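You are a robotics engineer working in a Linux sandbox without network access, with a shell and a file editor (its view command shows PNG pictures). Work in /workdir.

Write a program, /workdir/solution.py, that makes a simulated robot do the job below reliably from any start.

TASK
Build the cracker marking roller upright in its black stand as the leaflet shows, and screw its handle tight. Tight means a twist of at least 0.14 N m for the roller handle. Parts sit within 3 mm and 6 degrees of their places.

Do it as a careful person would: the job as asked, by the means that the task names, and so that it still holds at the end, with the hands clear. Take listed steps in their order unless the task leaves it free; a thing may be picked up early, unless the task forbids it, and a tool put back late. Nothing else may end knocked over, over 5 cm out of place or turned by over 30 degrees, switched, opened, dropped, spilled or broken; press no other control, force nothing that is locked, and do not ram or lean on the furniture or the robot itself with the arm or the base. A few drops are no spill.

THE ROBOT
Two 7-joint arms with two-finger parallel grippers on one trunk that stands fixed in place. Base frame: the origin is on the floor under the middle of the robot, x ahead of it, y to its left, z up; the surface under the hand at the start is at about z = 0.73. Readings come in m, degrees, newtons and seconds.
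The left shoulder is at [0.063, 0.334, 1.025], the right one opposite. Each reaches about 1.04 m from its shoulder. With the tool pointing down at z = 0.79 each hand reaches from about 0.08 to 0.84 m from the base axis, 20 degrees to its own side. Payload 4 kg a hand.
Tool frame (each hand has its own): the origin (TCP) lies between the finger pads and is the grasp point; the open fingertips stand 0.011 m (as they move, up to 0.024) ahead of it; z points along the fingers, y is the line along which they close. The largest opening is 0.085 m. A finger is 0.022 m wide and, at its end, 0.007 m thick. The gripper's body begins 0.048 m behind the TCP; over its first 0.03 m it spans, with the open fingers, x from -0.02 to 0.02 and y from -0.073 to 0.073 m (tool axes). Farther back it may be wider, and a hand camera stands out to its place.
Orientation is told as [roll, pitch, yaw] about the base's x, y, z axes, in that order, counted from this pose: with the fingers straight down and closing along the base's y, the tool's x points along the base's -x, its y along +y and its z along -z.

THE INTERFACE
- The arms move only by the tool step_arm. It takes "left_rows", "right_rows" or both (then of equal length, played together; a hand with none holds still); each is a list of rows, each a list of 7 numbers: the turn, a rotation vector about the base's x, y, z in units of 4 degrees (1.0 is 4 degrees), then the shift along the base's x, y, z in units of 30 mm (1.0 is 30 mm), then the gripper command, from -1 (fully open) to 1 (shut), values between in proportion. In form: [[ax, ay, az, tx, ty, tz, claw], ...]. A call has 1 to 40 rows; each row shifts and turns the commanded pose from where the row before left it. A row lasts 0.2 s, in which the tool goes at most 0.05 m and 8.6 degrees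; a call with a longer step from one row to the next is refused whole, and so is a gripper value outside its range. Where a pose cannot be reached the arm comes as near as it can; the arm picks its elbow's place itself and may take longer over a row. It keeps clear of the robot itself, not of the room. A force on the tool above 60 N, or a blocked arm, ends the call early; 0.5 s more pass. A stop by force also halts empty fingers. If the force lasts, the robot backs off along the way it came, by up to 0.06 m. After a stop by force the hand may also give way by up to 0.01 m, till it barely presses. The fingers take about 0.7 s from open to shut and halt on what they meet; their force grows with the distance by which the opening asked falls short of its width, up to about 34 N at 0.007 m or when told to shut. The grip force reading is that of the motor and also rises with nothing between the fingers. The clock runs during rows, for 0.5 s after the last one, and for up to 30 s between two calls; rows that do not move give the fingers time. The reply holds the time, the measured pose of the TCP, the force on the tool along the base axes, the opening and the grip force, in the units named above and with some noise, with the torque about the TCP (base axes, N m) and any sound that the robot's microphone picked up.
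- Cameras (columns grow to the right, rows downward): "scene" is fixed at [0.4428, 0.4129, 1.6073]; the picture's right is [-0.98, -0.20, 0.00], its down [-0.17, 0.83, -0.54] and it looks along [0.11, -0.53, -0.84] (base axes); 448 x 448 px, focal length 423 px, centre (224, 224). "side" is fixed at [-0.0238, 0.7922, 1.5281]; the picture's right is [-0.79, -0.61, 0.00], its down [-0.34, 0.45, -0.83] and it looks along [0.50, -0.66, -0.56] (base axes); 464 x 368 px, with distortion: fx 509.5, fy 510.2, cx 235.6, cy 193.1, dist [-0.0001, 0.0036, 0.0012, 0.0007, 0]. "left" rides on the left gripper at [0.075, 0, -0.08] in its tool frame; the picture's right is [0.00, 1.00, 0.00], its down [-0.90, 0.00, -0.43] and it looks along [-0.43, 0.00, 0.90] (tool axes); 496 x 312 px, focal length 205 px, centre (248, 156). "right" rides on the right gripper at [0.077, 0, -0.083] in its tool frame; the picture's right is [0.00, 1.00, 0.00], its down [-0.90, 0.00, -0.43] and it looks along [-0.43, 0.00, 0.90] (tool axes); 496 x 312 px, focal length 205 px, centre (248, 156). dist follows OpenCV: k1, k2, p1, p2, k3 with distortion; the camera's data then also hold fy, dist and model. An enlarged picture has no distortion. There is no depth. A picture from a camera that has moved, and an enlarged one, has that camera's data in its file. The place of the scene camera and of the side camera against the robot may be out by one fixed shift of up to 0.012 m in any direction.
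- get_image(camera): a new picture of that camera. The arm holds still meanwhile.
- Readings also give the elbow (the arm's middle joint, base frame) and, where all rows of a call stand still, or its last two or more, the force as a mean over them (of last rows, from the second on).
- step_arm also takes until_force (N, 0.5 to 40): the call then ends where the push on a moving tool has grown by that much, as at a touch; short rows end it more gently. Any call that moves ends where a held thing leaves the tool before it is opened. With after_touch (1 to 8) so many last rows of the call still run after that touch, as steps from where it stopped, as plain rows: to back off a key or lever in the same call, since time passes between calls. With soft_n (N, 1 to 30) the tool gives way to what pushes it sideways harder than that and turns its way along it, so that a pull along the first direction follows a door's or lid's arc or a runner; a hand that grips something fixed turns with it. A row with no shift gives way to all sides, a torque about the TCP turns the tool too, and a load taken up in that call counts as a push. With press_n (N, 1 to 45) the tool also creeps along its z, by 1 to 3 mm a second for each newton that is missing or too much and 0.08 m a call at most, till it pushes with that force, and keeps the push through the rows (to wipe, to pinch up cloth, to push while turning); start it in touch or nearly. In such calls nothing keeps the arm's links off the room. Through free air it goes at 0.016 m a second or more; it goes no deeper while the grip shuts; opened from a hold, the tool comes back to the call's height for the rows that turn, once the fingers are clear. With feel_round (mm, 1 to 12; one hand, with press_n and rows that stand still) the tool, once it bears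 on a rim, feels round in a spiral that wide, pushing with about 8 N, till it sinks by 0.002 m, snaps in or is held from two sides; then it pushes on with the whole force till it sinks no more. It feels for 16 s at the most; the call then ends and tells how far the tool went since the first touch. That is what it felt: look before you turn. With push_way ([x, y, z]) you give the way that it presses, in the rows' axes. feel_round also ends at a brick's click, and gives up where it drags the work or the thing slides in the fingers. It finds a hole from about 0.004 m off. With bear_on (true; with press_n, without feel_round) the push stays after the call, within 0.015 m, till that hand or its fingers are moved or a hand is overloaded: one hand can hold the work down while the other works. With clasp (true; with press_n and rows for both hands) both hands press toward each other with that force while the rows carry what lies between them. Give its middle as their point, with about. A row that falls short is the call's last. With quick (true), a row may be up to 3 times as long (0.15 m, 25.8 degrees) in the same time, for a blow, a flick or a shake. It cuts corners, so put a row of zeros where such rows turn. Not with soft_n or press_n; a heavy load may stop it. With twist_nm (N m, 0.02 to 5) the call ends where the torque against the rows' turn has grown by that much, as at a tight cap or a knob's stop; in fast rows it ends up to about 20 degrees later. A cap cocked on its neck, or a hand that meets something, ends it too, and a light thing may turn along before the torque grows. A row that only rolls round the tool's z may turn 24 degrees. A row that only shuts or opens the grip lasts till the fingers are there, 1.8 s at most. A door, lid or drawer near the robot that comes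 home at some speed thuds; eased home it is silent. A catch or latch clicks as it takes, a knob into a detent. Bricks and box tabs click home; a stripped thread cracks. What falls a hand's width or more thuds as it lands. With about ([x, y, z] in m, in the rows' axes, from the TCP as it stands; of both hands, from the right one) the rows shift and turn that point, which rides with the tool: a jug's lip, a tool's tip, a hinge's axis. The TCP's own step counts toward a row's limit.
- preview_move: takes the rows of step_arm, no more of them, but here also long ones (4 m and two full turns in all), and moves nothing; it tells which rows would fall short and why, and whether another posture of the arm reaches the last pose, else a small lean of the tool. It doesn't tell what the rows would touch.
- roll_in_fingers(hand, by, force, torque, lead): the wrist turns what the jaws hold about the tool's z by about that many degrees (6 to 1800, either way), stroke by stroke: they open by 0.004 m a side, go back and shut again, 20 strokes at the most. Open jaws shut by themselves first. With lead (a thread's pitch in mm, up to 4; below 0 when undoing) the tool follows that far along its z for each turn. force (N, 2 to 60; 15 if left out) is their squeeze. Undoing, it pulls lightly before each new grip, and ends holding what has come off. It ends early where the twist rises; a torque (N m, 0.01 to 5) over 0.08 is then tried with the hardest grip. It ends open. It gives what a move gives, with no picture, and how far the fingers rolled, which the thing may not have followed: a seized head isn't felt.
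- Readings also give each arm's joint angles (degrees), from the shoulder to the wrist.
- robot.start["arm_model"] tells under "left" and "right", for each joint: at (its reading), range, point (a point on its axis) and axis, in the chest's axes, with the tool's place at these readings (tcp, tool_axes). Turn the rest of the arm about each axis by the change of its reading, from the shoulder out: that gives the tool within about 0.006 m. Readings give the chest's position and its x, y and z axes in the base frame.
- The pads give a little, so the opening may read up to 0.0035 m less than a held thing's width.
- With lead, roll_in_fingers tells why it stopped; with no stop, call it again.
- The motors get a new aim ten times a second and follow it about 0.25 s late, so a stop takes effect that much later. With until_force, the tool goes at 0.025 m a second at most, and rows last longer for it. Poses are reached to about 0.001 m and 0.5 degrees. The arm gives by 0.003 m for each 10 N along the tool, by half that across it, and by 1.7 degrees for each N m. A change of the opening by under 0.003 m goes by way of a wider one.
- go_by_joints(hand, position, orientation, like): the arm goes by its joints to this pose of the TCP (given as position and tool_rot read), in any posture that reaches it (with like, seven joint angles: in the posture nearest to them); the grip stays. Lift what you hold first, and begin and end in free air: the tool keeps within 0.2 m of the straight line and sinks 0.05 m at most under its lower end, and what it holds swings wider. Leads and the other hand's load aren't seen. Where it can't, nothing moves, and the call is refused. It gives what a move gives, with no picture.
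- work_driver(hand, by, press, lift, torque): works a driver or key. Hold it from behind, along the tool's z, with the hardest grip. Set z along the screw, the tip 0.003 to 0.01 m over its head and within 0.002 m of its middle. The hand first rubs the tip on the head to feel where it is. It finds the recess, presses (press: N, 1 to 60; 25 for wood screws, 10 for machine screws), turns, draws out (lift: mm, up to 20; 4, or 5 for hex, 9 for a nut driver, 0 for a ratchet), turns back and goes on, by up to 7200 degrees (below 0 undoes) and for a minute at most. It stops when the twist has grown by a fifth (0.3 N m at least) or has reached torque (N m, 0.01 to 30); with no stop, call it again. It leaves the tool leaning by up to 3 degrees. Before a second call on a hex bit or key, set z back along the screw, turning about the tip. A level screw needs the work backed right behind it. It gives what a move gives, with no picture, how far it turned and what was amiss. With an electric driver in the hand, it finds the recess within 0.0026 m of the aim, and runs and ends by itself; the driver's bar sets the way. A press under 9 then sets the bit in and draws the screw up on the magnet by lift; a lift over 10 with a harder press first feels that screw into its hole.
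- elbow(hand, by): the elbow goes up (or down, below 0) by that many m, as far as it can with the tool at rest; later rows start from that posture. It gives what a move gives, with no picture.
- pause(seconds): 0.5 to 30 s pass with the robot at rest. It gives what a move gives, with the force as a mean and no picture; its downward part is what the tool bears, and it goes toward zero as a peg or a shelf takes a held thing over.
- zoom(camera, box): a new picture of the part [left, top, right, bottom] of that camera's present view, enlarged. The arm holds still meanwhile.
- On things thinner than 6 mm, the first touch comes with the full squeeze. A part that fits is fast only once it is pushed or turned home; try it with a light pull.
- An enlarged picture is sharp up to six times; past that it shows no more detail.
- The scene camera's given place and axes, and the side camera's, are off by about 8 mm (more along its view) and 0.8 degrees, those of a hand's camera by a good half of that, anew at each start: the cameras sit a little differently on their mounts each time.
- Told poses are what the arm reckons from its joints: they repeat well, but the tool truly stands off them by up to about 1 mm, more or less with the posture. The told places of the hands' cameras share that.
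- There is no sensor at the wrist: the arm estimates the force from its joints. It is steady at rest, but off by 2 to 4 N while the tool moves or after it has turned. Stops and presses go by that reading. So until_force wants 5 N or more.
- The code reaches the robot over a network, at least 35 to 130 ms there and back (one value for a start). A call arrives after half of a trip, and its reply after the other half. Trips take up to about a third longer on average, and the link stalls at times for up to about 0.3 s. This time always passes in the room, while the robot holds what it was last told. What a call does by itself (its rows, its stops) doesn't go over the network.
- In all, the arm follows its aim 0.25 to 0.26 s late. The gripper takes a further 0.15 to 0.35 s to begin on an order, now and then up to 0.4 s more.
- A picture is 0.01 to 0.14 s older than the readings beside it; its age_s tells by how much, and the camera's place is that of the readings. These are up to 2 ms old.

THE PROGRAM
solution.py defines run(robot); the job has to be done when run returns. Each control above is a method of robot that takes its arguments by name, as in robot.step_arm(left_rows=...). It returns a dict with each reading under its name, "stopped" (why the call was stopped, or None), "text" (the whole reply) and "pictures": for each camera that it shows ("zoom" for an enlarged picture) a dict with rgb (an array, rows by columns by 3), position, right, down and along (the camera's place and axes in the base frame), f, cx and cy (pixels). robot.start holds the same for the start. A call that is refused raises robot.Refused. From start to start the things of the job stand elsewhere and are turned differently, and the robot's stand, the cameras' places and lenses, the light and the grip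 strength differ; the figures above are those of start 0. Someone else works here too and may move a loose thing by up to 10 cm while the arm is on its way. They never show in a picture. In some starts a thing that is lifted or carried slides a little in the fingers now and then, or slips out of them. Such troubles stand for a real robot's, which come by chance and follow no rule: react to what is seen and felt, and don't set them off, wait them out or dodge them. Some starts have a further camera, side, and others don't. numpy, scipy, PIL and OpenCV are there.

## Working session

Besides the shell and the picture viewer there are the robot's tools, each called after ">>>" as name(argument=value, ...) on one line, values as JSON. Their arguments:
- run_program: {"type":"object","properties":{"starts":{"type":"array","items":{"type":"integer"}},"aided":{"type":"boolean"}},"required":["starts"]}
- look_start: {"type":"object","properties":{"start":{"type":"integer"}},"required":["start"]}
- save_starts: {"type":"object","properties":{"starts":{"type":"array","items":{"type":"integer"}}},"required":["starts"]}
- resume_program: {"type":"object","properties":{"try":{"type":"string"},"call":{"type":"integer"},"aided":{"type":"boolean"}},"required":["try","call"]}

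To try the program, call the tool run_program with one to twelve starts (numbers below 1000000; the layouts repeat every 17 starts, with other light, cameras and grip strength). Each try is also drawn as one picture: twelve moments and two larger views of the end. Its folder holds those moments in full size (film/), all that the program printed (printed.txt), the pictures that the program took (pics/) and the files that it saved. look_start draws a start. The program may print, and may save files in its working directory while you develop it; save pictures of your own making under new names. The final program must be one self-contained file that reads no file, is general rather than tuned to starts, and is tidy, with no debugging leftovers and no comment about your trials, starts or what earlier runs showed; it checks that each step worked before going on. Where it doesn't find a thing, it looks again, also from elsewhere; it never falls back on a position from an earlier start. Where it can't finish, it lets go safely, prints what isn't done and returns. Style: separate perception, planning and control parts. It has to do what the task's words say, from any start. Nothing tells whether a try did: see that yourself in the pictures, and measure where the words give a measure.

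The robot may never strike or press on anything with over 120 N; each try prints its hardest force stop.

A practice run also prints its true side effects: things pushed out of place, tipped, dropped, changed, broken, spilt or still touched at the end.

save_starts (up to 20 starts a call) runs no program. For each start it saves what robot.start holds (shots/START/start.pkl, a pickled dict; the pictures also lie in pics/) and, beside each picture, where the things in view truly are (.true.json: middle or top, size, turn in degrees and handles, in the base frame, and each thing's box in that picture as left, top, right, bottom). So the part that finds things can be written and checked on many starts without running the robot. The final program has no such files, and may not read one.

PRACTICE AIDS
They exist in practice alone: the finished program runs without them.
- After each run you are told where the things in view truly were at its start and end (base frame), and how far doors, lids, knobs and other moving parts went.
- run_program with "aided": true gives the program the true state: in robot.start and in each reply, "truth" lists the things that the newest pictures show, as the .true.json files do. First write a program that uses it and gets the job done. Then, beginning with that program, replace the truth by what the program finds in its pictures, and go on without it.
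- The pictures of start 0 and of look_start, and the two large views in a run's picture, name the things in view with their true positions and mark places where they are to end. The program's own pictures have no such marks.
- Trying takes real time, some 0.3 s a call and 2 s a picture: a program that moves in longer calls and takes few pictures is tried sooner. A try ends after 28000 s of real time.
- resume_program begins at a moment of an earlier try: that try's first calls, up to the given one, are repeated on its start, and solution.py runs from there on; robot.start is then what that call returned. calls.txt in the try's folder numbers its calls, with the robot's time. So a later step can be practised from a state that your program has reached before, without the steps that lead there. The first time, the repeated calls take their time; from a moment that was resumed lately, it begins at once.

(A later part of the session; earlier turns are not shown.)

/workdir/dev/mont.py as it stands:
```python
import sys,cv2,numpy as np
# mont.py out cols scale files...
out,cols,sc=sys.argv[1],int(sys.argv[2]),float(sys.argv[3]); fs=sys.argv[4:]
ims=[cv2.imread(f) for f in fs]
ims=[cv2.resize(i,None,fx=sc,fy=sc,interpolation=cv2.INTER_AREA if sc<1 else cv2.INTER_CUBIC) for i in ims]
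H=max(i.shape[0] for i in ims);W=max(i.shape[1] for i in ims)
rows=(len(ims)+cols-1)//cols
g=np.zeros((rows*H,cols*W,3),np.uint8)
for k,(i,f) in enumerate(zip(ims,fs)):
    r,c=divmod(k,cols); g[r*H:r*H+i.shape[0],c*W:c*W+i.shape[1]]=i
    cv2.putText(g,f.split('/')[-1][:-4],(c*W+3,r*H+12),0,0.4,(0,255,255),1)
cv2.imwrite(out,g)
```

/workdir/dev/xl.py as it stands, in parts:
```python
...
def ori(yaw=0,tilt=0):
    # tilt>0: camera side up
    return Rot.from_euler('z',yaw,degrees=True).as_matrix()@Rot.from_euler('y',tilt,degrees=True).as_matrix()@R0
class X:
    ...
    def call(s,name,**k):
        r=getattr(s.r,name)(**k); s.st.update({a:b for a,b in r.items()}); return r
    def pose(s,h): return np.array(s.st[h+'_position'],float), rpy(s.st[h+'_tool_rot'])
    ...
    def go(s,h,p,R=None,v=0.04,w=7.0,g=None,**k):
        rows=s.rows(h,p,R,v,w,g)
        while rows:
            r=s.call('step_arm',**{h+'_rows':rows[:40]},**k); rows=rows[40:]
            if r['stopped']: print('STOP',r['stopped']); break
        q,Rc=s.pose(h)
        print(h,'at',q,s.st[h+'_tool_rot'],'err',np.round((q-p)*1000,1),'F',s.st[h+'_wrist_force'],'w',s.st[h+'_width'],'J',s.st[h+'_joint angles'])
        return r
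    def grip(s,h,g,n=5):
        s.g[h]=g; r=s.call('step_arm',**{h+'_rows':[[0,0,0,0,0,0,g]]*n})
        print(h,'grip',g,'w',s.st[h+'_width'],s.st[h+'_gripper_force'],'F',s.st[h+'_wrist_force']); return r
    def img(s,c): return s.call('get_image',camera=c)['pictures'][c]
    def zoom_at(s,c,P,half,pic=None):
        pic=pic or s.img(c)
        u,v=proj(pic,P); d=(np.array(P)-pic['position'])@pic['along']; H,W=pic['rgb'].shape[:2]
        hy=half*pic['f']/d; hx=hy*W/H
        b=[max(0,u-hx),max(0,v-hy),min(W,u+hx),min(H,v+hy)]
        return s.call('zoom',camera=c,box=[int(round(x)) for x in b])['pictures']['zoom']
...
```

View /tmp/a.png

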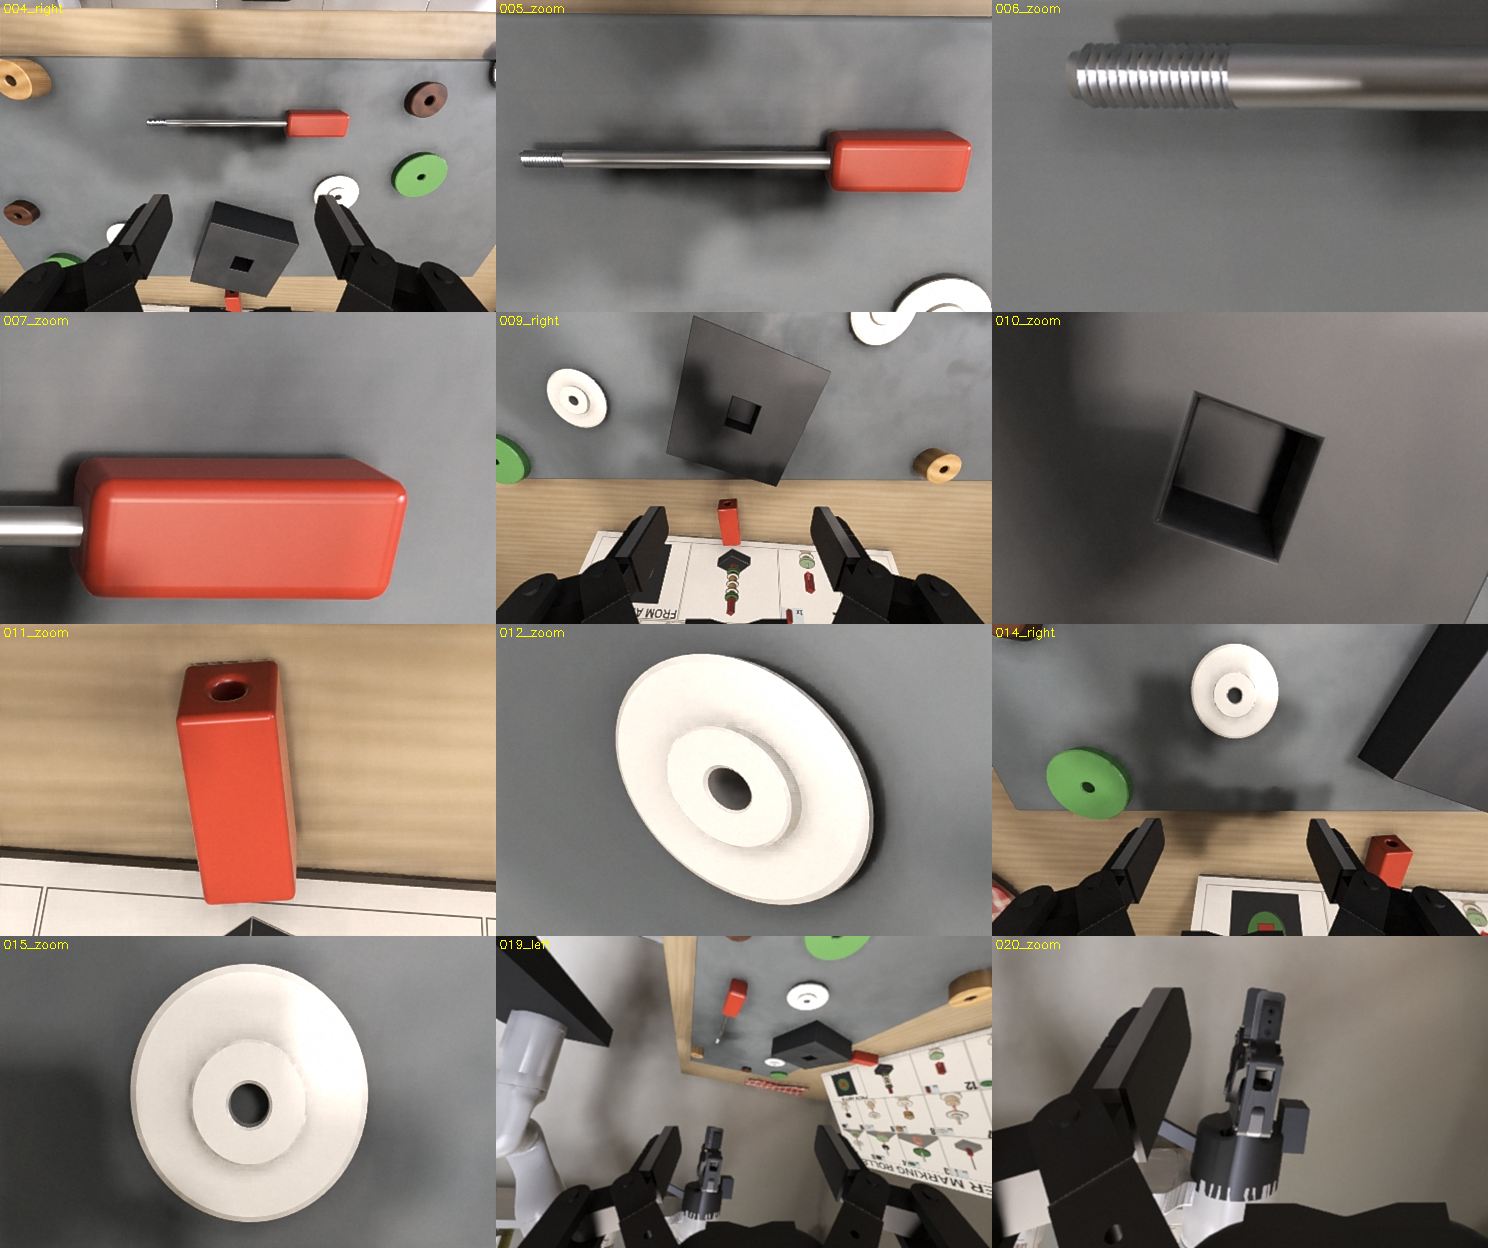

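View /tmp/b.png

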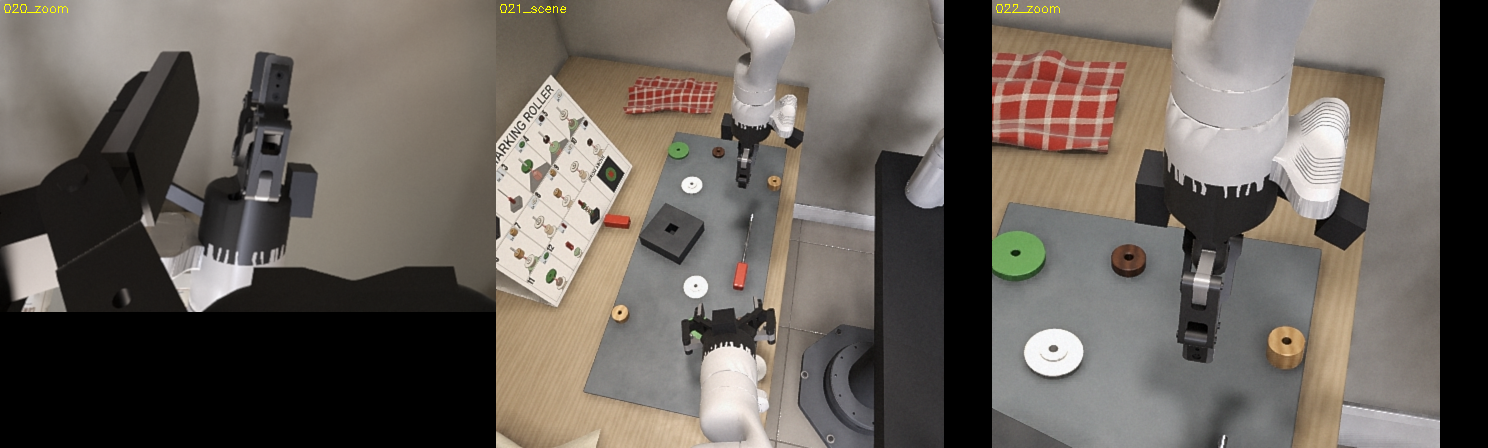

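```bash
cd /workdir; grep -E "START|jar" /tmp/o.txt | sed -E 's/(START [0-9]+).*/\1/' | grep -B1 jar; cat > solution.py <<'E'
import sys,os; sys.path.insert(0,'/workdir/dev')
from xl import *
def run(robot):
    x=X(robot)
    x.go('right',[0.45,-0.2,0.95],ori(0))
    x.go('left',[0.45,0.2,1.0],ori(90))
    r=x.call('preview_move',left_rows=[[0,0,0,20,0,0,-1]]); print(r['text'], r.keys())
    r=x.call('preview_move',left_rows=[[0,0,0,2,0,0,-1],[0,0,30,0,0,0,-1]]); print(r['text'])
    r=x.call('preview_move',left_rows=[[0,0,-40,0,0,0,-1]]); print(r['text'])
    x.go('left',[0.45,0.15,0.98],ori(90,80))
    pic=x.img('left')
    x.zoom_at('left',[0.45,-0.2,1.02],0.11,pic)
    x.grip('right',0.2)
    x.zoom_at('left',[0.45,-0.2,1.02],0.11,pic)
    x.go('right',[0.45,-0.2,0.95],ori(90))
    x.zoom_at('left',[0.45,-0.2,1.02],0.11,pic)
    x.go('left',[0.45,0.15,1.1],ori(90,110))
    pic=x.img('left')
    x.go('left',[0.45,0.15,1.1],ori(135,90))
    pic=x.img('left')
E
```

```text
START 2
    spice jar [0.37, -0.523, 1.34] [0.043, 0.043, 0.1] 168.0 0 [1.29, 1.39]
START 3
    spice jar [0.376, -0.519, 1.34] [0.043, 0.043, 0.1] -167.0 0 [1.29, 1.39]
    spice jar [0.273, -0.522, 1.34] [0.043, 0.043, 0.1] -177.0 0 [1.29, 1.39]
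START 4
    spice jar [0.326, -0.569, 1.34] [0.043, 0.043, 0.1] -167.0 0 [1.29, 1.39]
--
START 15
    spice jar [0.47, -0.523, 1.34] [0.043, 0.043, 0.1] 168.0 0 [1.29, 1.39]
START 16
    spice jar [0.32, -0.573, 1.34] [0.043, 0.043, 0.1] 168.0 0 [1.29, 1.39]
    spice jar [0.226, -0.569, 1.34] [0.043, 0.043, 0.1] -167.0 0 [1.29, 1.39]
```

>>> run_program(starts=[1])

```text
start 1: the program ran to its end; ended at 20 s after 16 calls; force stops 0; side effects: none; picture: runs/004_start1/film.png
truly, at the start (base frame, m): roller stand middle [0.563, -0.112, 0.76], turned 99.0 degrees; roller axle middle [0.38, -0.12, 0.752], turned 99.0 degrees; guide ring middle [0.346, -0.386, 0.745], turned -71.0 degrees; short spacer middle [0.353, 0.027, 0.746], turned -141.0 degrees; marking wheel middle [0.431, 0.13, 0.746], turned 124.0 degrees; long spacer middle [0.525, -0.294, 0.751], turned 82.0 degrees; marking wheel middle [0.536, -0.368, 0.746], turned 142.0 degrees; long spacer middle [0.452, -0.058, 0.751], turned -114.0 degrees; marking wheel middle [0.53, 0.069, 0.746], turned 71.0 degrees; short spacer middle [0.54, -0.457, 0.746], turned -15.0 degrees; guide ring middle [0.624, 0.131, 0.745], turned -31.0 degrees; roller handle middle [0.386, -0.253, 0.77], turned -13.0 degrees; grey prep board middle [0.48, -0.11, 0.735], turned -90.0 degrees
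truly, at the end (base frame, m): roller stand middle [0.563, -0.112, 0.76], turned 99.0 degrees; roller axle middle [0.38, -0.12, 0.752], turned 99.0 degrees; guide ring middle [0.346, -0.386, 0.745], turned -71.0 degrees; short spacer middle [0.353, 0.027, 0.746], turned -141.0 degrees; marking wheel middle [0.431, 0.13, 0.746], turned 124.0 degrees; long spacer middle [0.525, -0.294, 0.751], turned 82.0 degrees; marking wheel middle [0.536, -0.368, 0.746], turned 142.0 degrees; long spacer middle [0.452, -0.058, 0.751], turned -114.0 degrees; marking wheel middle [0.53, 0.069, 0.746], turned 71.0 degrees; short spacer middle [0.54, -0.457, 0.746], turned -15.0 degrees; guide ring middle [0.624, 0.131, 0.745], turned -31.0 degrees; roller handle middle [0.386, -0.253, 0.77], turned -13.0 degrees; grey prep board middle [0.48, -0.11, 0.735], turned -90.0 degrees; leaflet middle [0.795, -0.172, 0.863], turned -79.0 degrees
right at [ 0.4498 -0.2012  0.9506] [0.0, 0.0, 0.0] err [-0.2 -1.2  0.6] F [0.4, 0.6, 0.5] w 0.0852 J [63.0, 30.5, 67.0, 102.8, -30.4, 67.3, -166.4]
left at [0.4492 0.2005 0.999 ] [0.2, 0.2, 90.1] err [-0.8  0.5 -1. ] F [0.3, -4.3, 0.9] w 0.0852 J [16.4, 16.7, -2.2, 95.7, 0.4, 67.8, 71.3]
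left hand would fall short: row 1 (row 1: joint 4 at its end (1 is at the shoulder); short by 0.323 m and 0.0 degrees; no clear posture reaches the last pose from here) dict_keys(['stopped', 'text', 'left hand would fall short', 'pictures'])
every row is in reach
every row is in reach
left at [0.4509 0.1497 0.9804] [-1.2, 79.8, 88.9] err [ 0.9 -0.3  0.4] F [-0.6, -4.6, 1.8] w 0.0852 J [-28.3, 45.5, -15.0, 113.8, -65.6, 77.7, 155.8]
right grip 0.2 w 0.034 0.1 F [0.9, 0.2, 1.0]
right at [ 0.4502 -0.201   0.9502] [-0.2, 0.1, 89.8] err [ 0.2 -1.   0.2] F [-1.9, 1.1, -1.0] w 0.034 J [48.8, 22.6, 42.0, 102.6, -16.9, 61.2, -90.9]
left at [0.4501 0.1511 1.1001] [179.7, 70.1, -90.1] err [0.1 1.1 0.1] F [1.1, -2.2, 1.9] w 0.0852 J [-33.3, 53.3, -24.7, 114.2, -74.2, 95.4, 159.5]
left at [0.4504 0.1495 1.101 ] [162.4, 84.2, -75.2] err [ 0.4 -0.5  1. ] F [-0.2, -3.0, 2.1] w 0.0852 J [-23.2, 31.4, -4.6, 144.9, -103.3, 92.3, 175.2]
```

```bash
cd /workdir; python3 dev/mont.py /tmp/a.png 3 1 $(ls runs/004_start1/pics/*.png | grep -v 000_ | head -12); cat runs/004_start1/calls.txt | head -20
```

```text
1 2.5 s step_arm
2 5.8 s step_arm
3 5.9 s preview_move
4 6.1 s preview_move
5 6.2 s preview_move
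6 9.3 s step_arm
7 9.4 s get_image
8 9.6 s zoom
9 12.8 s step_arm
10 13.0 s zoom
11 16.2 s step_arm
12 16.4 s zoom
13 18.1 s step_arm
14 18.2 s get_image
15 20.2 s step_arm
16 20.4 s get_image
```

View /tmp/a.png

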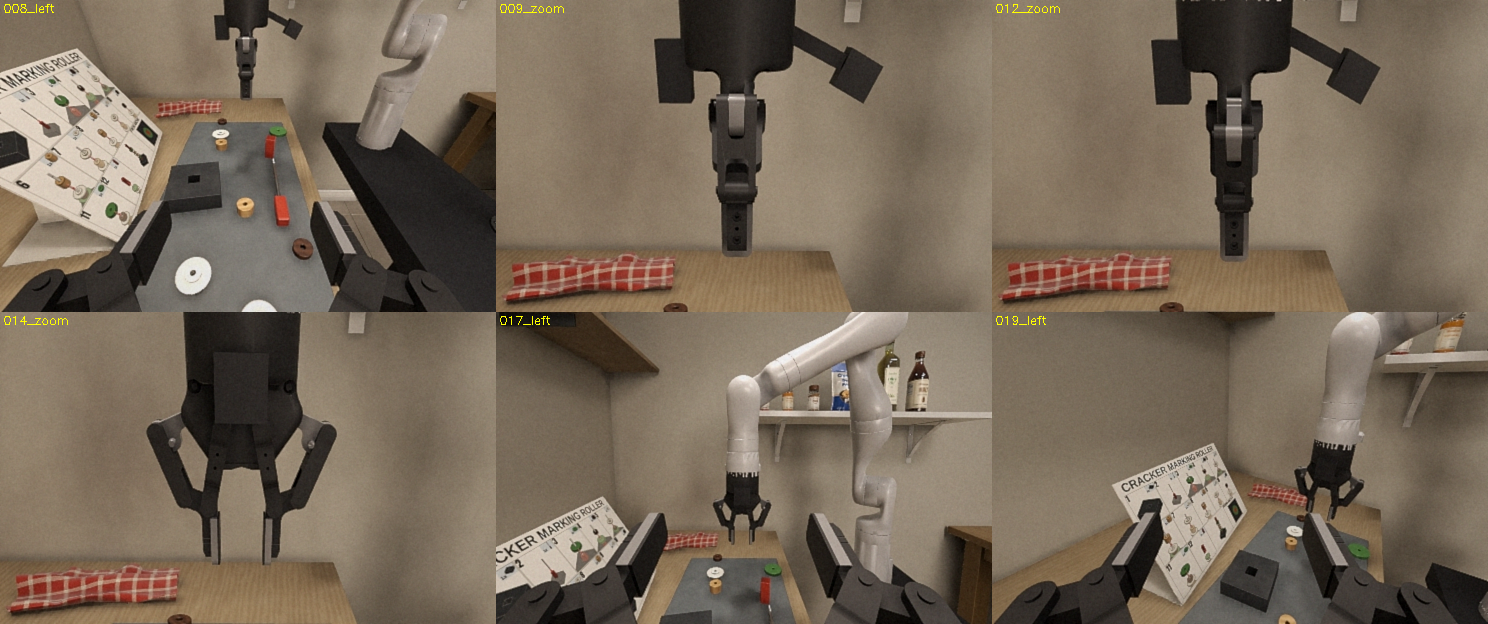

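```bash
cd /workdir; cat > dev/u.py <<'E'
import json,cv2,numpy as np
def load(f):
    p={k:(np.array(v) if isinstance(v,list) else v) for k,v in json.load(open(f[:-4]+'.json')).items()}
    p['rgb']=cv2.imread(f)[...,::-1].copy(); return p
def ray(p,u,v): 
    d=p['along']+p['right']*(u-p['cx'])/p['f']+p['down']*(v-p['cy'])/p['f']; return d/np.linalg.norm(d)
def hit(p,u,v,ax,val):
    d=ray(p,u,v); return p['position']+d*(val-p['position'][ax])/d[ax]
def tri(*obs):
    A=np.zeros((3,3));b=np.zeros(3)
    for p,u,v in obs:
        d=ray(p,u,v);M=np.eye(3)-np.outer(d,d);A+=M;b+=M@p['position']
    return np.linalg.solve(A,b)
E
cat > /tmp/t.py <<'E'
import sys; sys.path.insert(0,'/workdir/dev')
from u import *
np.set_printoptions(precision=4,suppress=True)
p=load('runs/004_start1/pics/012_zoom.png')
# rectify to plane y=-0.201, 3px/mm
def rect(p,y,out):
    xs=np.arange(0.45+0.13,0.45-0.13,-1/3000); zs=np.arange(1.12,0.91,-1/3000)
    X,Z=np.meshgrid(xs,zs); P=np.stack([X,X*0+y,Z],-1)-p['position']; d=P@p['along']
    im=cv2.remap(p['rgb'][...,::-1].copy(),(p['cx']+p['f']*(P@p['right'])/d-.5).astype('f4'),(p['cy']+p['f']*(P@p['down'])/d-.5).astype('f4'),cv2.INTER_CUBIC)
    im=(255*(im/255.)**0.6).astype('u1')
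    for k in range(-12,13):
        cv2.line(im,(390+30*k,0),(390+30*k,700),(0,255,255) if k==0 else (200,120,0),1) if k%2==0 else 0
    for k in range(-4,18,2): cv2.line(im,(0,510-30*k),(800,510-30*k),(0,255,255) if k==0 else (200,120,0),1)
    return im
a=rect(p,-0.201,0); b=rect(load('runs/004_start1/pics/014_zoom.png'),-0.201,0)
cv2.imwrite('/tmp/a.png',np.hstack([a,b]))
q=load('runs/004_start1/pics/017_left.png'); r=load('runs/004_start1/pics/019_left.png')
for z in (1.28,):
  for u,v in [(760-496,415-312),(990-496,418-312),(900-496,416-312)]: print(hit(q,u,v,2,z))
print(hit(q,770-496,531-312,2,0.73))
p=load('runs/003_start0/pics/010_zoom.png')
c=[hit(p,u-992,v-312,2,0.78) for u,v in [(1195,391),(1325,437),(1279,562),(1154,521)]]
print(c,[np.linalg.norm(c[i]-c[i-1]) for i in range(4)])
for z in (0.76,0.755,0.75,0.745): print(z,hit(p,1289-992,427-312,2,z),hit(p,1257-992,514-312,2,z))
E
python3 /tmp/t.py
```

```text
[ 0.3883 -0.5955  1.28  ]
[-0.6291 -0.6672  1.28  ]
[-0.1952 -0.6156  1.28  ]
[ 0.3216 -0.7437  0.73  ]
[array([ 0.6417, -0.0835,  0.78  ]), array([ 0.65 , -0.059,  0.78 ]), array([ 0.6744, -0.0673,  0.78  ]), array([ 0.6661, -0.0922,  0.78  ])] [np.float64(0.025833470068479043), np.float64(0.02581368001183032), np.float64(0.02577094064974874), np.float64(0.0261821677342219)]
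0.76 [ 0.651 -0.065  0.76 ] [ 0.6694 -0.0716  0.76  ]
0.755 [ 0.6517 -0.0647  0.755 ] [ 0.6706 -0.0715  0.755 ]
0.75 [ 0.6524 -0.0645  0.75  ] [ 0.6717 -0.0715  0.75  ]
0.745 [ 0.6531 -0.0643  0.745 ] [ 0.6729 -0.0714  0.745 ]
```

View /tmp/a.png

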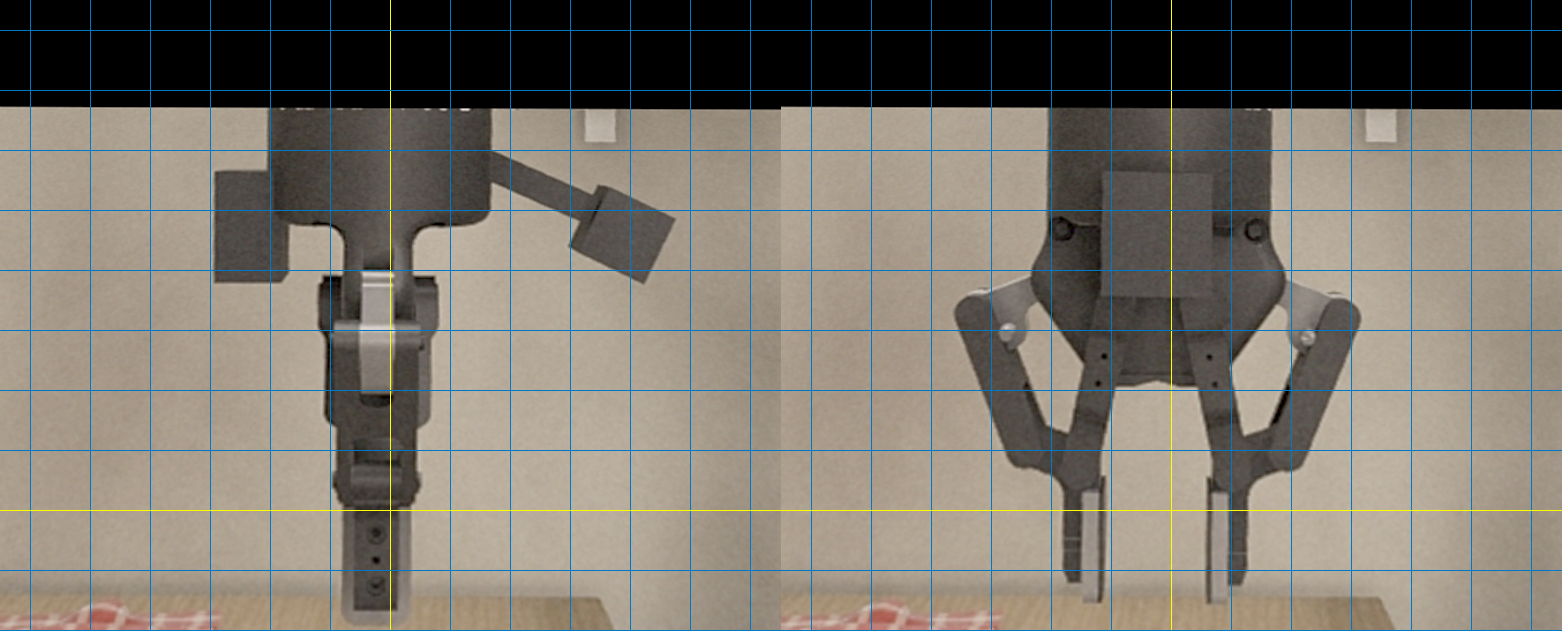

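```bash
cd /workdir; cat > /tmp/t.py <<'E'
import pickle
for s in range(17):
    d=pickle.load(open(f'shots/{s}/start.pkl','rb'))
    print(s,d['left_joint angles'],d['right_joint angles'],d['right_elbow'])
E
python3 /tmp/t.py
cat > solution.py <<'E'
import sys,os; sys.path.insert(0,'/workdir/dev')
from xl import *
def tr(x,name,c='scene'):
    r=x.call('get_image',camera=c)
    for t in r['truth']:
        if name in t['name']: print('   TRUTH',t['name'],t['centre'],t['yaw'],t['tilt'],t['foot_top_z'])
def run(robot):
    x=X(robot); h='left'
    x.go(h,[0.38,-0.0736,0.90],ori(90,-20),g=-0.1)
    x.go(h,[0.38,-0.0736,0.79],ori(90,-20))
    x.go(h,[0.38,-0.0736,0.7675],ori(90,-20),v=0.01)
    x.grip(h,1,6)
    x.go(h,[0.38,-0.0736,0.88],ori(90,-20))
    x.img(h)
    x.go(h,[0.5,-0.08,0.89],ori(99,70))
    R=ori(99,70); P=np.array([0.563,-0.112,0.78])
    x.go(h,P+[0,0,0.056]-R[:,2]*0.0165,R)
    tr(x,'axle',h)
    r=x.go(h,P+[0,0,0.0]-R[:,2]*0.0165,R,v=0.005,until_force=8)
    tr(x,'axle',h)
    x.grip(h,-0.1)
    p,_=x.pose(h)
    x.go(h,p-R[:,2]*0.06,R)
    tr(x,'axle',h)
    x.go(h,[0.53,0.10,0.95],ori(90,47))
    pic=x.img(h)
    x.zoom_at(h,[0.563,-0.112,0.86],0.1,pic)
E
```

```text
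0 [36.9, 17.1, -7.4, 87.8, 2.2, 75.3, 135.5] [-28.0, 17.5, -46.3, 83.8, 12.7, 84.0, 161.7] [0.1651, -0.3941, 1.4272]
1 [32.9, 24.8, -23.8, 77.0, 9.9, 80.2, 123.6] [41.8, 21.5, 71.8, 91.8, -20.5, 81.7, -148.1] [0.186, -0.231, 1.414]
2 [10.0, 36.7, -33.5, 67.2, 19.5, 81.4, 139.0] [31.6, 37.9, 71.9, 84.3, -36.0, 83.6, -139.4] [0.29, -0.2, 1.3531]
3 [-4.3, 16.8, -38.6, 84.4, 10.5, 82.5, 145.4] [-15.4, 15.0, -47.4, 87.9, 11.1, 82.0, 147.7] [0.1591, -0.3649, 1.4319]
4 [41.7, 22.8, -7.2, 84.6, 2.9, 72.9, 130.9] [23.7, 16.4, 53.5, 90.2, -13.3, 80.0, -149.0] [0.1769, -0.288, 1.427]
5 [14.2, 19.3, -22.3, 74.4, 7.2, 87.6, 144.3] [28.9, 24.1, 52.4, 83.5, -19.1, 81.6, -156.3] [0.2179, -0.2519, 1.4071]
6 [18.3, 34.9, -21.9, 54.3, 12.3, 92.8, 144.0] [13.0, 32.4, 52.6, 78.1, -25.4, 81.6, -141.2] [0.2863, -0.2859, 1.3771]
7 [31.1, 40.3, -7.5, 44.4, 4.9, 95.5, 143.5] [29.1, 20.8, 61.0, 91.0, -18.5, 79.2, -146.1] [0.1999, -0.262, 1.416]
8 [12.6, 19.4, -23.9, 77.9, 7.8, 84.2, 144.0] [-31.6, 21.5, -72.3, 89.0, 20.5, 84.5, 138.6] [0.182, -0.4162, 1.4178]
9 [36.4, 49.2, -13.5, 39.2, 10.2, 92.3, 134.9] [21.3, 13.5, 52.5, 89.6, -10.7, 82.2, -148.1] [0.1589, -0.3003, 1.433]
10 [32.1, 17.1, -13.2, 88.4, 4.0, 74.9, 134.1] [39.5, 35.7, 80.5, 90.2, -35.4, 84.2, -137.0] [0.26, -0.1789, 1.3629]
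11 [10.8, 35.1, -29.7, 67.9, 16.7, 81.1, 141.5] [44.6, 11.4, 68.1, 94.8, -10.6, 81.0, -155.2] [0.1301, -0.2738, 1.4359]
12 [38.0, 17.6, -6.4, 87.4, 2.0, 75.2, 135.3] [30.8, 40.2, 69.8, 81.8, -37.6, 83.6, -141.6] [0.3018, -0.197, 1.342]
13 [41.4, 21.6, -7.0, 82.5, 2.5, 75.9, 131.5] [21.0, 24.1, 58.4, 86.7, -20.6, 80.7, -141.5] [0.2279, -0.2751, 1.4071]
14 [-3.6, 17.0, -36.9, 87.9, 10.2, 78.6, 145.7] [-34.5, 31.8, -57.9, 88.4, 27.5, 75.2, 153.2] [0.2339, -0.46, 1.385]
15 [-7.2, 24.7, -34.9, 79.5, 14.0, 80.1, 152.4] [-18.4, 28.7, -53.5, 80.4, 22.9, 82.2, 145.3] [0.2451, -0.4, 1.3961]
16 [38.9, 18.0, -6.1, 85.7, 1.9, 76.4, 134.8] [39.6, 26.4, 68.0, 81.1, -24.4, 88.4, -153.1] [0.214, -0.2141, 1.3991]
```

>>> run_program(starts=[1], aided=true)

```text
start 1: the program ran to its end; ended at 23 s after 17 calls; force stops 0; side effects: none; picture: runs/005_start1/film.png
truly, at the start (base frame, m): roller stand middle [0.563, -0.112, 0.76], turned 99.0 degrees; roller axle middle [0.38, -0.12, 0.752], turned 99.0 degrees; guide ring middle [0.346, -0.386, 0.745], turned -71.0 degrees; short spacer middle [0.353, 0.027, 0.746], turned -141.0 degrees; marking wheel middle [0.431, 0.13, 0.746], turned 124.0 degrees; long spacer middle [0.525, -0.294, 0.751], turned 82.0 degrees; marking wheel middle [0.536, -0.368, 0.746], turned 142.0 degrees; long spacer middle [0.452, -0.058, 0.751], turned -114.0 degrees; marking wheel middle [0.53, 0.069, 0.746], turned 71.0 degrees; short spacer middle [0.54, -0.457, 0.746], turned -15.0 degrees; guide ring middle [0.624, 0.131, 0.745], turned -31.0 degrees; roller handle middle [0.386, -0.253, 0.77], turned -13.0 degrees; grey prep board middle [0.48, -0.11, 0.735], turned -90.0 degrees
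truly, at the end (base frame, m): roller stand middle [0.563, -0.112, 0.76], turned 99.0 degrees; roller axle middle [0.563, -0.112, 0.846], turned -81.0 degrees; guide ring middle [0.346, -0.386, 0.745], turned -71.0 degrees; short spacer middle [0.353, 0.027, 0.746], turned -141.0 degrees; marking wheel middle [0.431, 0.13, 0.746], turned 124.0 degrees; long spacer middle [0.525, -0.294, 0.751], turned 82.0 degrees; marking wheel middle [0.536, -0.368, 0.746], turned 142.0 degrees; long spacer middle [0.452, -0.058, 0.751], turned -114.0 degrees; marking wheel middle [0.53, 0.069, 0.746], turned 71.0 degrees; short spacer middle [0.54, -0.457, 0.746], turned -15.0 degrees; guide ring middle [0.624, 0.131, 0.745], turned -31.0 degrees; roller handle middle [0.386, -0.253, 0.77], turned -13.0 degrees; grey prep board middle [0.48, -0.11, 0.735], turned -90.0 degrees; leaflet middle [0.795, -0.172, 0.863], turned -79.0 degrees; cream cloth middle [0.707, 0.4, 0.739], its own corners [[0.584, 0.305, 0.731], [0.591, 0.456, 0.731], [0.829, 0.501, 0.731], [0.828, 0.34, 0.731]], 43% lying open
left at [ 0.3796 -0.0738  0.9003] [-0.1, -20.1, 90.2] err [-0.4 -0.2  0.3] F [-0.3, -4.0, 0.1] w 0.0472 J [58.2, 47.5, 0.7, 64.5, 10.2, 85.2, 29.8]
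left at [ 0.3802 -0.0738  0.7896] [-0.1, -20.1, 90.1] err [ 0.2 -0.2 -0.4] F [0.6, -3.3, 1.4] w 0.0472 J [58.7, 55.4, 1.9, 70.2, 9.7, 71.7, 28.1]
left at [ 0.3797 -0.0727  0.7681] [0.3, -19.8, 89.9] err [-0.3  0.9  0.6] F [0.8, -3.8, 0.8] w 0.0472 J [58.3, 57.1, 1.6, 71.1, 9.6, 69.1, 28.0]
left grip 1 w 0.024 26.8 F [0.5, -3.2, 2.0]
left at [ 0.3797 -0.0733  0.8805] [-0.2, -19.9, 90.0] err [-0.3  0.3  0.5] F [0.9, -4.1, 1.3] w 0.024 J [58.3, 48.5, 1.0, 66.4, 10.1, 82.2, 29.7]
left at [ 0.501  -0.0801  0.889 ] [-0.5, 69.5, 98.7] err [ 1.  -0.1 -1. ] F [-0.3, -3.3, -0.6] w 0.024 J [-23.3, 80.6, -71.8, 111.6, -5.7, -5.2, 91.6]
left at [ 0.5608 -0.0974  0.8409] [0.0, 70.2, 98.7] err [ 0.2 -0.7 -0.7] F [-1.1, -4.5, -0.5] w 0.024 J [-19.8, 87.8, -70.1, 97.6, -1.8, 3.7, 93.5]
   TRUTH roller axle [0.563, -0.113, 0.888] -81.0 0 [0.788, 0.988]
STOP stopped in row 12 (left hand): the force on the tool changed by as much as was asked; the commanded pose now lies on the row's line, as far along as the tool got
left at [ 0.5603 -0.0963  0.7988] [0.1, 70.3, 98.9] err [-0.3  0.4 13.2] F [-0.4, 0.4, 2.6] w 0.024 J [-19.9, 93.6, -69.4, 96.0, 1.5, 3.1, 95.7]
   TRUTH roller axle [0.563, -0.112, 0.846] -81.0 0 [0.746, 0.946]
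left grip -0.1 w 0.0472 0.1 F [-0.2, 0.2, 3.1]
left at [ 0.5516 -0.0399  0.8193] [-0.3, 69.7, 98.8] err [ 0.1  0.7 -0. ] F [0.2, -1.1, 1.0] w 0.0472 J [-27.5, 89.9, -68.9, 101.9, 1.9, 5.3, 94.6]
   TRUTH roller axle [0.563, -0.112, 0.846] -81.0 0 [0.746, 0.946]
left at [0.5302 0.0994 0.95  ] [-0.1, 46.9, 90.0] err [ 0.2 -0.6  0. ] F [0.4, -0.8, 1.2] w 0.0472 J [-34.8, 51.4, -62.7, 96.6, -2.6, 42.1, 80.9]
```

```bash
cd /workdir; cat > solution.py <<'E'
import sys,os; sys.path.insert(0,'/workdir/dev')
from xl import *
def tr(x,name,near,c):
    r=x.call('get_image',camera=c)
    for t in r['truth']:
        if name in t['name'] and np.linalg.norm(np.array(t['centre'])-near)<0.05: print('   TRUTH',t['name'],t['centre'],t['yaw'],t['tilt'],'exp',np.round(near,4)); return r['pictures'][c]
def ztip(w): return 0.024-0.9*0.0571*(1-np.cos(np.arcsin((w/2-0.0046)/0.0571)))
def G(w): return 1-2*w/0.085
def run(robot):
    x=X(robot); h='left'; top=0.806
    A=np.array([0.563,-0.112,0])
    for name,c,D,T,yaw,th in [('ring',(0.624,0.131),.058,.010,90,47),('short',(0.353,0.027),.034,.012,90,47),('wheel',(0.53,0.069),.054,.012,90,47),('wheel',(0.431,0.13),.054,.012,90,0)]:
        R=ori(yaw,th); u=R.T@[0,0,1]
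        inh=np.array([-0.011 if th else 0,0,ztip(D)])+u*(T/2-0.0015)
        C=np.array([*c,0.74+T/2]); off=R@inh
        x.go(h,C-off+[0,0,0.22],R,g=G(D+0.02))
        x.go(h,C-off+[0,0,0.02],R)
        x.go(h,C-off,R,v=0.007)
        x.grip(h,1,5)
        x.go(h,C-off+[0,0,0.22],R)
        x.go(h,A+[0,0,0.946+T/2+0.006]-off,R)
        pic=tr(x,name,A+[0,0,0.946+T/2+0.006],h)
        x.zoom_at(h,A+[0,0,0.95],0.035,pic)
        x.go(h,A+[0,0,0.946-0.02]-off,R,v=0.004,until_force=6)
        if th:
            x.go(h,A+[0,0,top+T/2+0.002]-off,R,v=0.005,until_force=6)
            tr(x,name,A+[0,0,top+T/2+0.002],h)
        x.grip(h,G(D+0.02),5)
        top+=T
        print(x.st['text'][-200:] if not th else '')
        p,_=x.pose(h)
        x.go(h,p+([0,0.07,0.03] if th else [0,0.0,0.06]),R)
        tr(x,name,A+[0,0,top-T/2],h)
        x.go(h,[p[0],p[1]+0.1,0.97],R)
E
```

```text
(no output)
```

>>> resume_program(try="runs/005_start1", call=17, aided=true)

```text
start 1: the program ran to its end; ended at 111 s after 58 calls; force stops 0; side effects: none; picture: runs/006_start1/film.png
truly, at the start (base frame, m): roller stand middle [0.563, -0.112, 0.76], turned 99.0 degrees; roller axle middle [0.38, -0.12, 0.752], turned 99.0 degrees; guide ring middle [0.346, -0.386, 0.745], turned -71.0 degrees; short spacer middle [0.353, 0.027, 0.746], turned -141.0 degrees; marking wheel middle [0.431, 0.13, 0.746], turned 124.0 degrees; long spacer middle [0.525, -0.294, 0.751], turned 82.0 degrees; marking wheel middle [0.536, -0.368, 0.746], turned 142.0 degrees; long spacer middle [0.452, -0.058, 0.751], turned -114.0 degrees; marking wheel middle [0.53, 0.069, 0.746], turned 71.0 degrees; short spacer middle [0.54, -0.457, 0.746], turned -15.0 degrees; guide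 ring middle [0.624, 0.131, 0.745], turned -31.0 degrees; roller handle middle [0.386, -0.253, 0.77], turned -13.0 degrees; grey prep board middle [0.48, -0.11, 0.735], turned -90.0 degrees
truly, at the end (base frame, m): roller stand middle [0.563, -0.112, 0.76], turned 99.0 degrees; roller axle middle [0.563, -0.112, 0.846], turned -81.0 degrees; guide ring middle [0.346, -0.386, 0.745], turned -71.0 degrees; short spacer middle [0.563, -0.112, 0.822], turned -138.0 degrees; marking wheel middle [0.563, -0.112, 0.846], turned 128.0 degrees; long spacer middle [0.525, -0.294, 0.751], turned 82.0 degrees; marking wheel middle [0.536, -0.368, 0.746], turned 142.0 degrees; long spacer middle [0.452, -0.058, 0.751], turned -114.0 degrees; marking wheel middle [0.563, -0.112, 0.834], turned 72.0 degrees; short spacer middle [0.54, -0.457, 0.746], turned -15.0 degrees; guide ring middle [0.563, -0.112, 0.811], turned -32.0 degrees; roller handle middle [0.386, -0.253, 0.77], turned -13.0 degrees; grey prep board middle [0.48, -0.11, 0.735], turned -90.0 degrees; leaflet middle [0.795, -0.172, 0.863], turned -79.0 degrees
 [0.563, -0.113, 0.958] 71.0 2 exp [ 0.563 -0.112  0.958]
left at [ 0.5618 -0.1054  0.9422] [-0.4, 46.9, 89.8] err [-1.2 -0.4 -0.9] F [0.9, 0.7, 1.5] w 0.0528 J [-4.4, 54.9, -53.9, 81.1, -0.3, 34.8, 65.7]
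left at [ 0.5631 -0.105   0.8548] [0.2, 47.2, 90.1] err [ 0.1 -0.   1.7] F [0.3, 1.2, -2.4] w 0.0528 J [-4.2, 63.7, -52.5, 83.9, 2.2, 26.6, 70.1]
   TRUTH marking wheel [0.563, -0.112, 0.838] 71.0 2 exp [ 0.563 -0.112  0.836]
left grip -0.7411764705882351 w 0.0744 0.0 F [0.7, -1.1, -3.6]

left at [ 0.5627 -0.0354  0.8841] [0.1, 47.1, 90.0] err [-0.5 -0.4 -0.8] F [0.9, -0.3, -3.0] w 0.0744 J [-13.9, 60.2, -56.0, 88.3, 2.1, 31.3, 72.9]
   TRUTH marking wheel [0.563, -0.112, 0.834] 72.0 0 exp [ 0.563 -0.112  0.834]
left at [ 0.5636 -0.0044  0.971 ] [-0.1, 46.8, 89.9] err [0.4 0.6 1. ] F [-0.2, -0.6, -3.4] w 0.0744 J [-18.9, 52.1, -59.8, 85.5, -0.4, 41.8, 70.5]
left at [0.432  0.1301 0.981 ] [0.1, 0.1, 90.2] err [ 1.   0.1 -0.4] F [0.2, -2.4, -3.5] w 0.0744 J [-1.2, 24.5, -41.9, 94.8, 17.3, 67.4, 45.0]
left at [0.4307 0.1291 0.7816] [-0.1, 0.0, 89.8] err [-0.3 -0.9  0.2] F [0.3, 1.3, -3.0] w 0.0744 J [8.7, 41.6, -28.8, 110.1, 32.6, 36.5, 32.0]
left at [0.4302 0.1304 0.7608] [-0.1, 0.0, 89.8] err [-0.8  0.4 -0.6] F [0.4, -1.0, -3.0] w 0.0744 J [10.1, 43.7, -26.7, 110.9, 34.4, 33.3, 30.5]
left grip 1 w 0.0536 26.2 F [0.5, -1.6, -2.2]
left at [0.4311 0.1301 0.9822] [0.1, -0.1, 90.2] err [0.1 0.1 0.8] F [1.3, 0.7, -4.8] w 0.0536 J [-0.3, 24.1, -40.6, 94.7, 16.7, 67.6, 45.5]
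left at [ 0.5629 -0.1126  0.9719] [0.1, -0.2, 90.2] err [-0.1 -0.6 -1.5] F [-1.4, 0.7, -4.2] w 0.0536 J [35.9, 60.7, -30.5, 23.8, 26.6, 98.5, 42.0]
   TRUTH marking wheel [0.563, -0.113, 0.958] 125.0 2 exp [ 0.563 -0.112  0.958]
left at [ 0.563  -0.112   0.9417] [0.1, -0.1, 89.8] err [0.  0.  0.3] F [0.7, -0.2, 0.6] w 0.0536 J [34.3, 60.4, -30.6, 30.8, 26.3, 92.5, 40.8]
left grip -0.7411764705882351 w 0.0744 0.0 F [0.1, 0.7, 0.3]
elbow: [0.185, -0.2311, 1.414]
left joints allow a turn about the tool's z of: [140.0, -230.0]
chest position: [-0.0001, 0.0001, 1.0248]
chest axes: [[1.0, 0.0, 0.0], [0.0, 1.0, 0.0], [0.0, 0.0, 1.0]]
left at [ 0.5632 -0.1121  1.0023] [0.0, 0.1, 90.2] err [0.2 0.  0.6] F [-0.8, -0.2, 0.8] w 0.0744 J [37.9, 61.7, -29.3, 14.9, 26.4, 105.1, 44.4]
   TRUTH marking wheel [0.563, -0.112, 0.846] 128.0 0 exp [ 0.563 -0.112  0.846]
left at [ 0.5617 -0.0127  0.9697] [-0.1, 0.4, 89.7] err [-1.3 -0.6 -0.3] F [0.2, -1.3, 2.3] w 0.0744 J [20.5, 48.8, -35.2, 52.8, 25.6, 84.5, 42.3]
```

```bash
cd /workdir; grep -E "TRUTH|STOP|grip 1" runs/006_start1/printed.txt | cut -c1-150; ls runs/006_start1/pics/*.png | wc -l; python3 dev/mont.py /tmp/a.png 4 0.8 $(ls runs/006_start1/pics/*.png | grep -v 000_ | tail -16)
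```

```text
left grip 1 w 0.058 27.1 F [1.4, -0.6, 1.4]
   TRUTH guide ring [0.563, -0.113, 0.957] -31.0 1 exp [ 0.563 -0.112  0.957]
   TRUTH guide ring [0.563, -0.111, 0.814] -32.0 2 exp [ 0.563 -0.112  0.813]
   TRUTH guide ring [0.563, -0.112, 0.811] -32.0 0 exp [ 0.563 -0.112  0.811]
left grip 1 w 0.0336 26.7 F [-0.5, 0.6, 0.0]
   TRUTH short spacer [0.564, -0.113, 0.958] -141.0 0 exp [ 0.563 -0.112  0.958]
   TRUTH short spacer [0.563, -0.113, 0.825] -140.0 0 exp [ 0.563 -0.112  0.824]
   TRUTH short spacer [0.563, -0.113, 0.822] -138.0 0 exp [ 0.563 -0.112  0.822]
left grip 1 w 0.0528 26.2 F [1.1, 0.0, -1.6]
   TRUTH marking wheel [0.563, -0.113, 0.958] 71.0 2 exp [ 0.563 -0.112  0.958]
   TRUTH marking wheel [0.563, -0.112, 0.838] 71.0 2 exp [ 0.563 -0.112  0.836]
   TRUTH marking wheel [0.563, -0.112, 0.834] 72.0 0 exp [ 0.563 -0.112  0.834]
left grip 1 w 0.0536 26.2 F [0.5, -1.6, -2.2]
   TRUTH marking wheel [0.563, -0.113, 0.958] 125.0 2 exp [ 0.563 -0.112  0.958]
   TRUTH marking wheel [0.563, -0.112, 0.846] 128.0 0 exp [ 0.563 -0.112  0.846]
16
```

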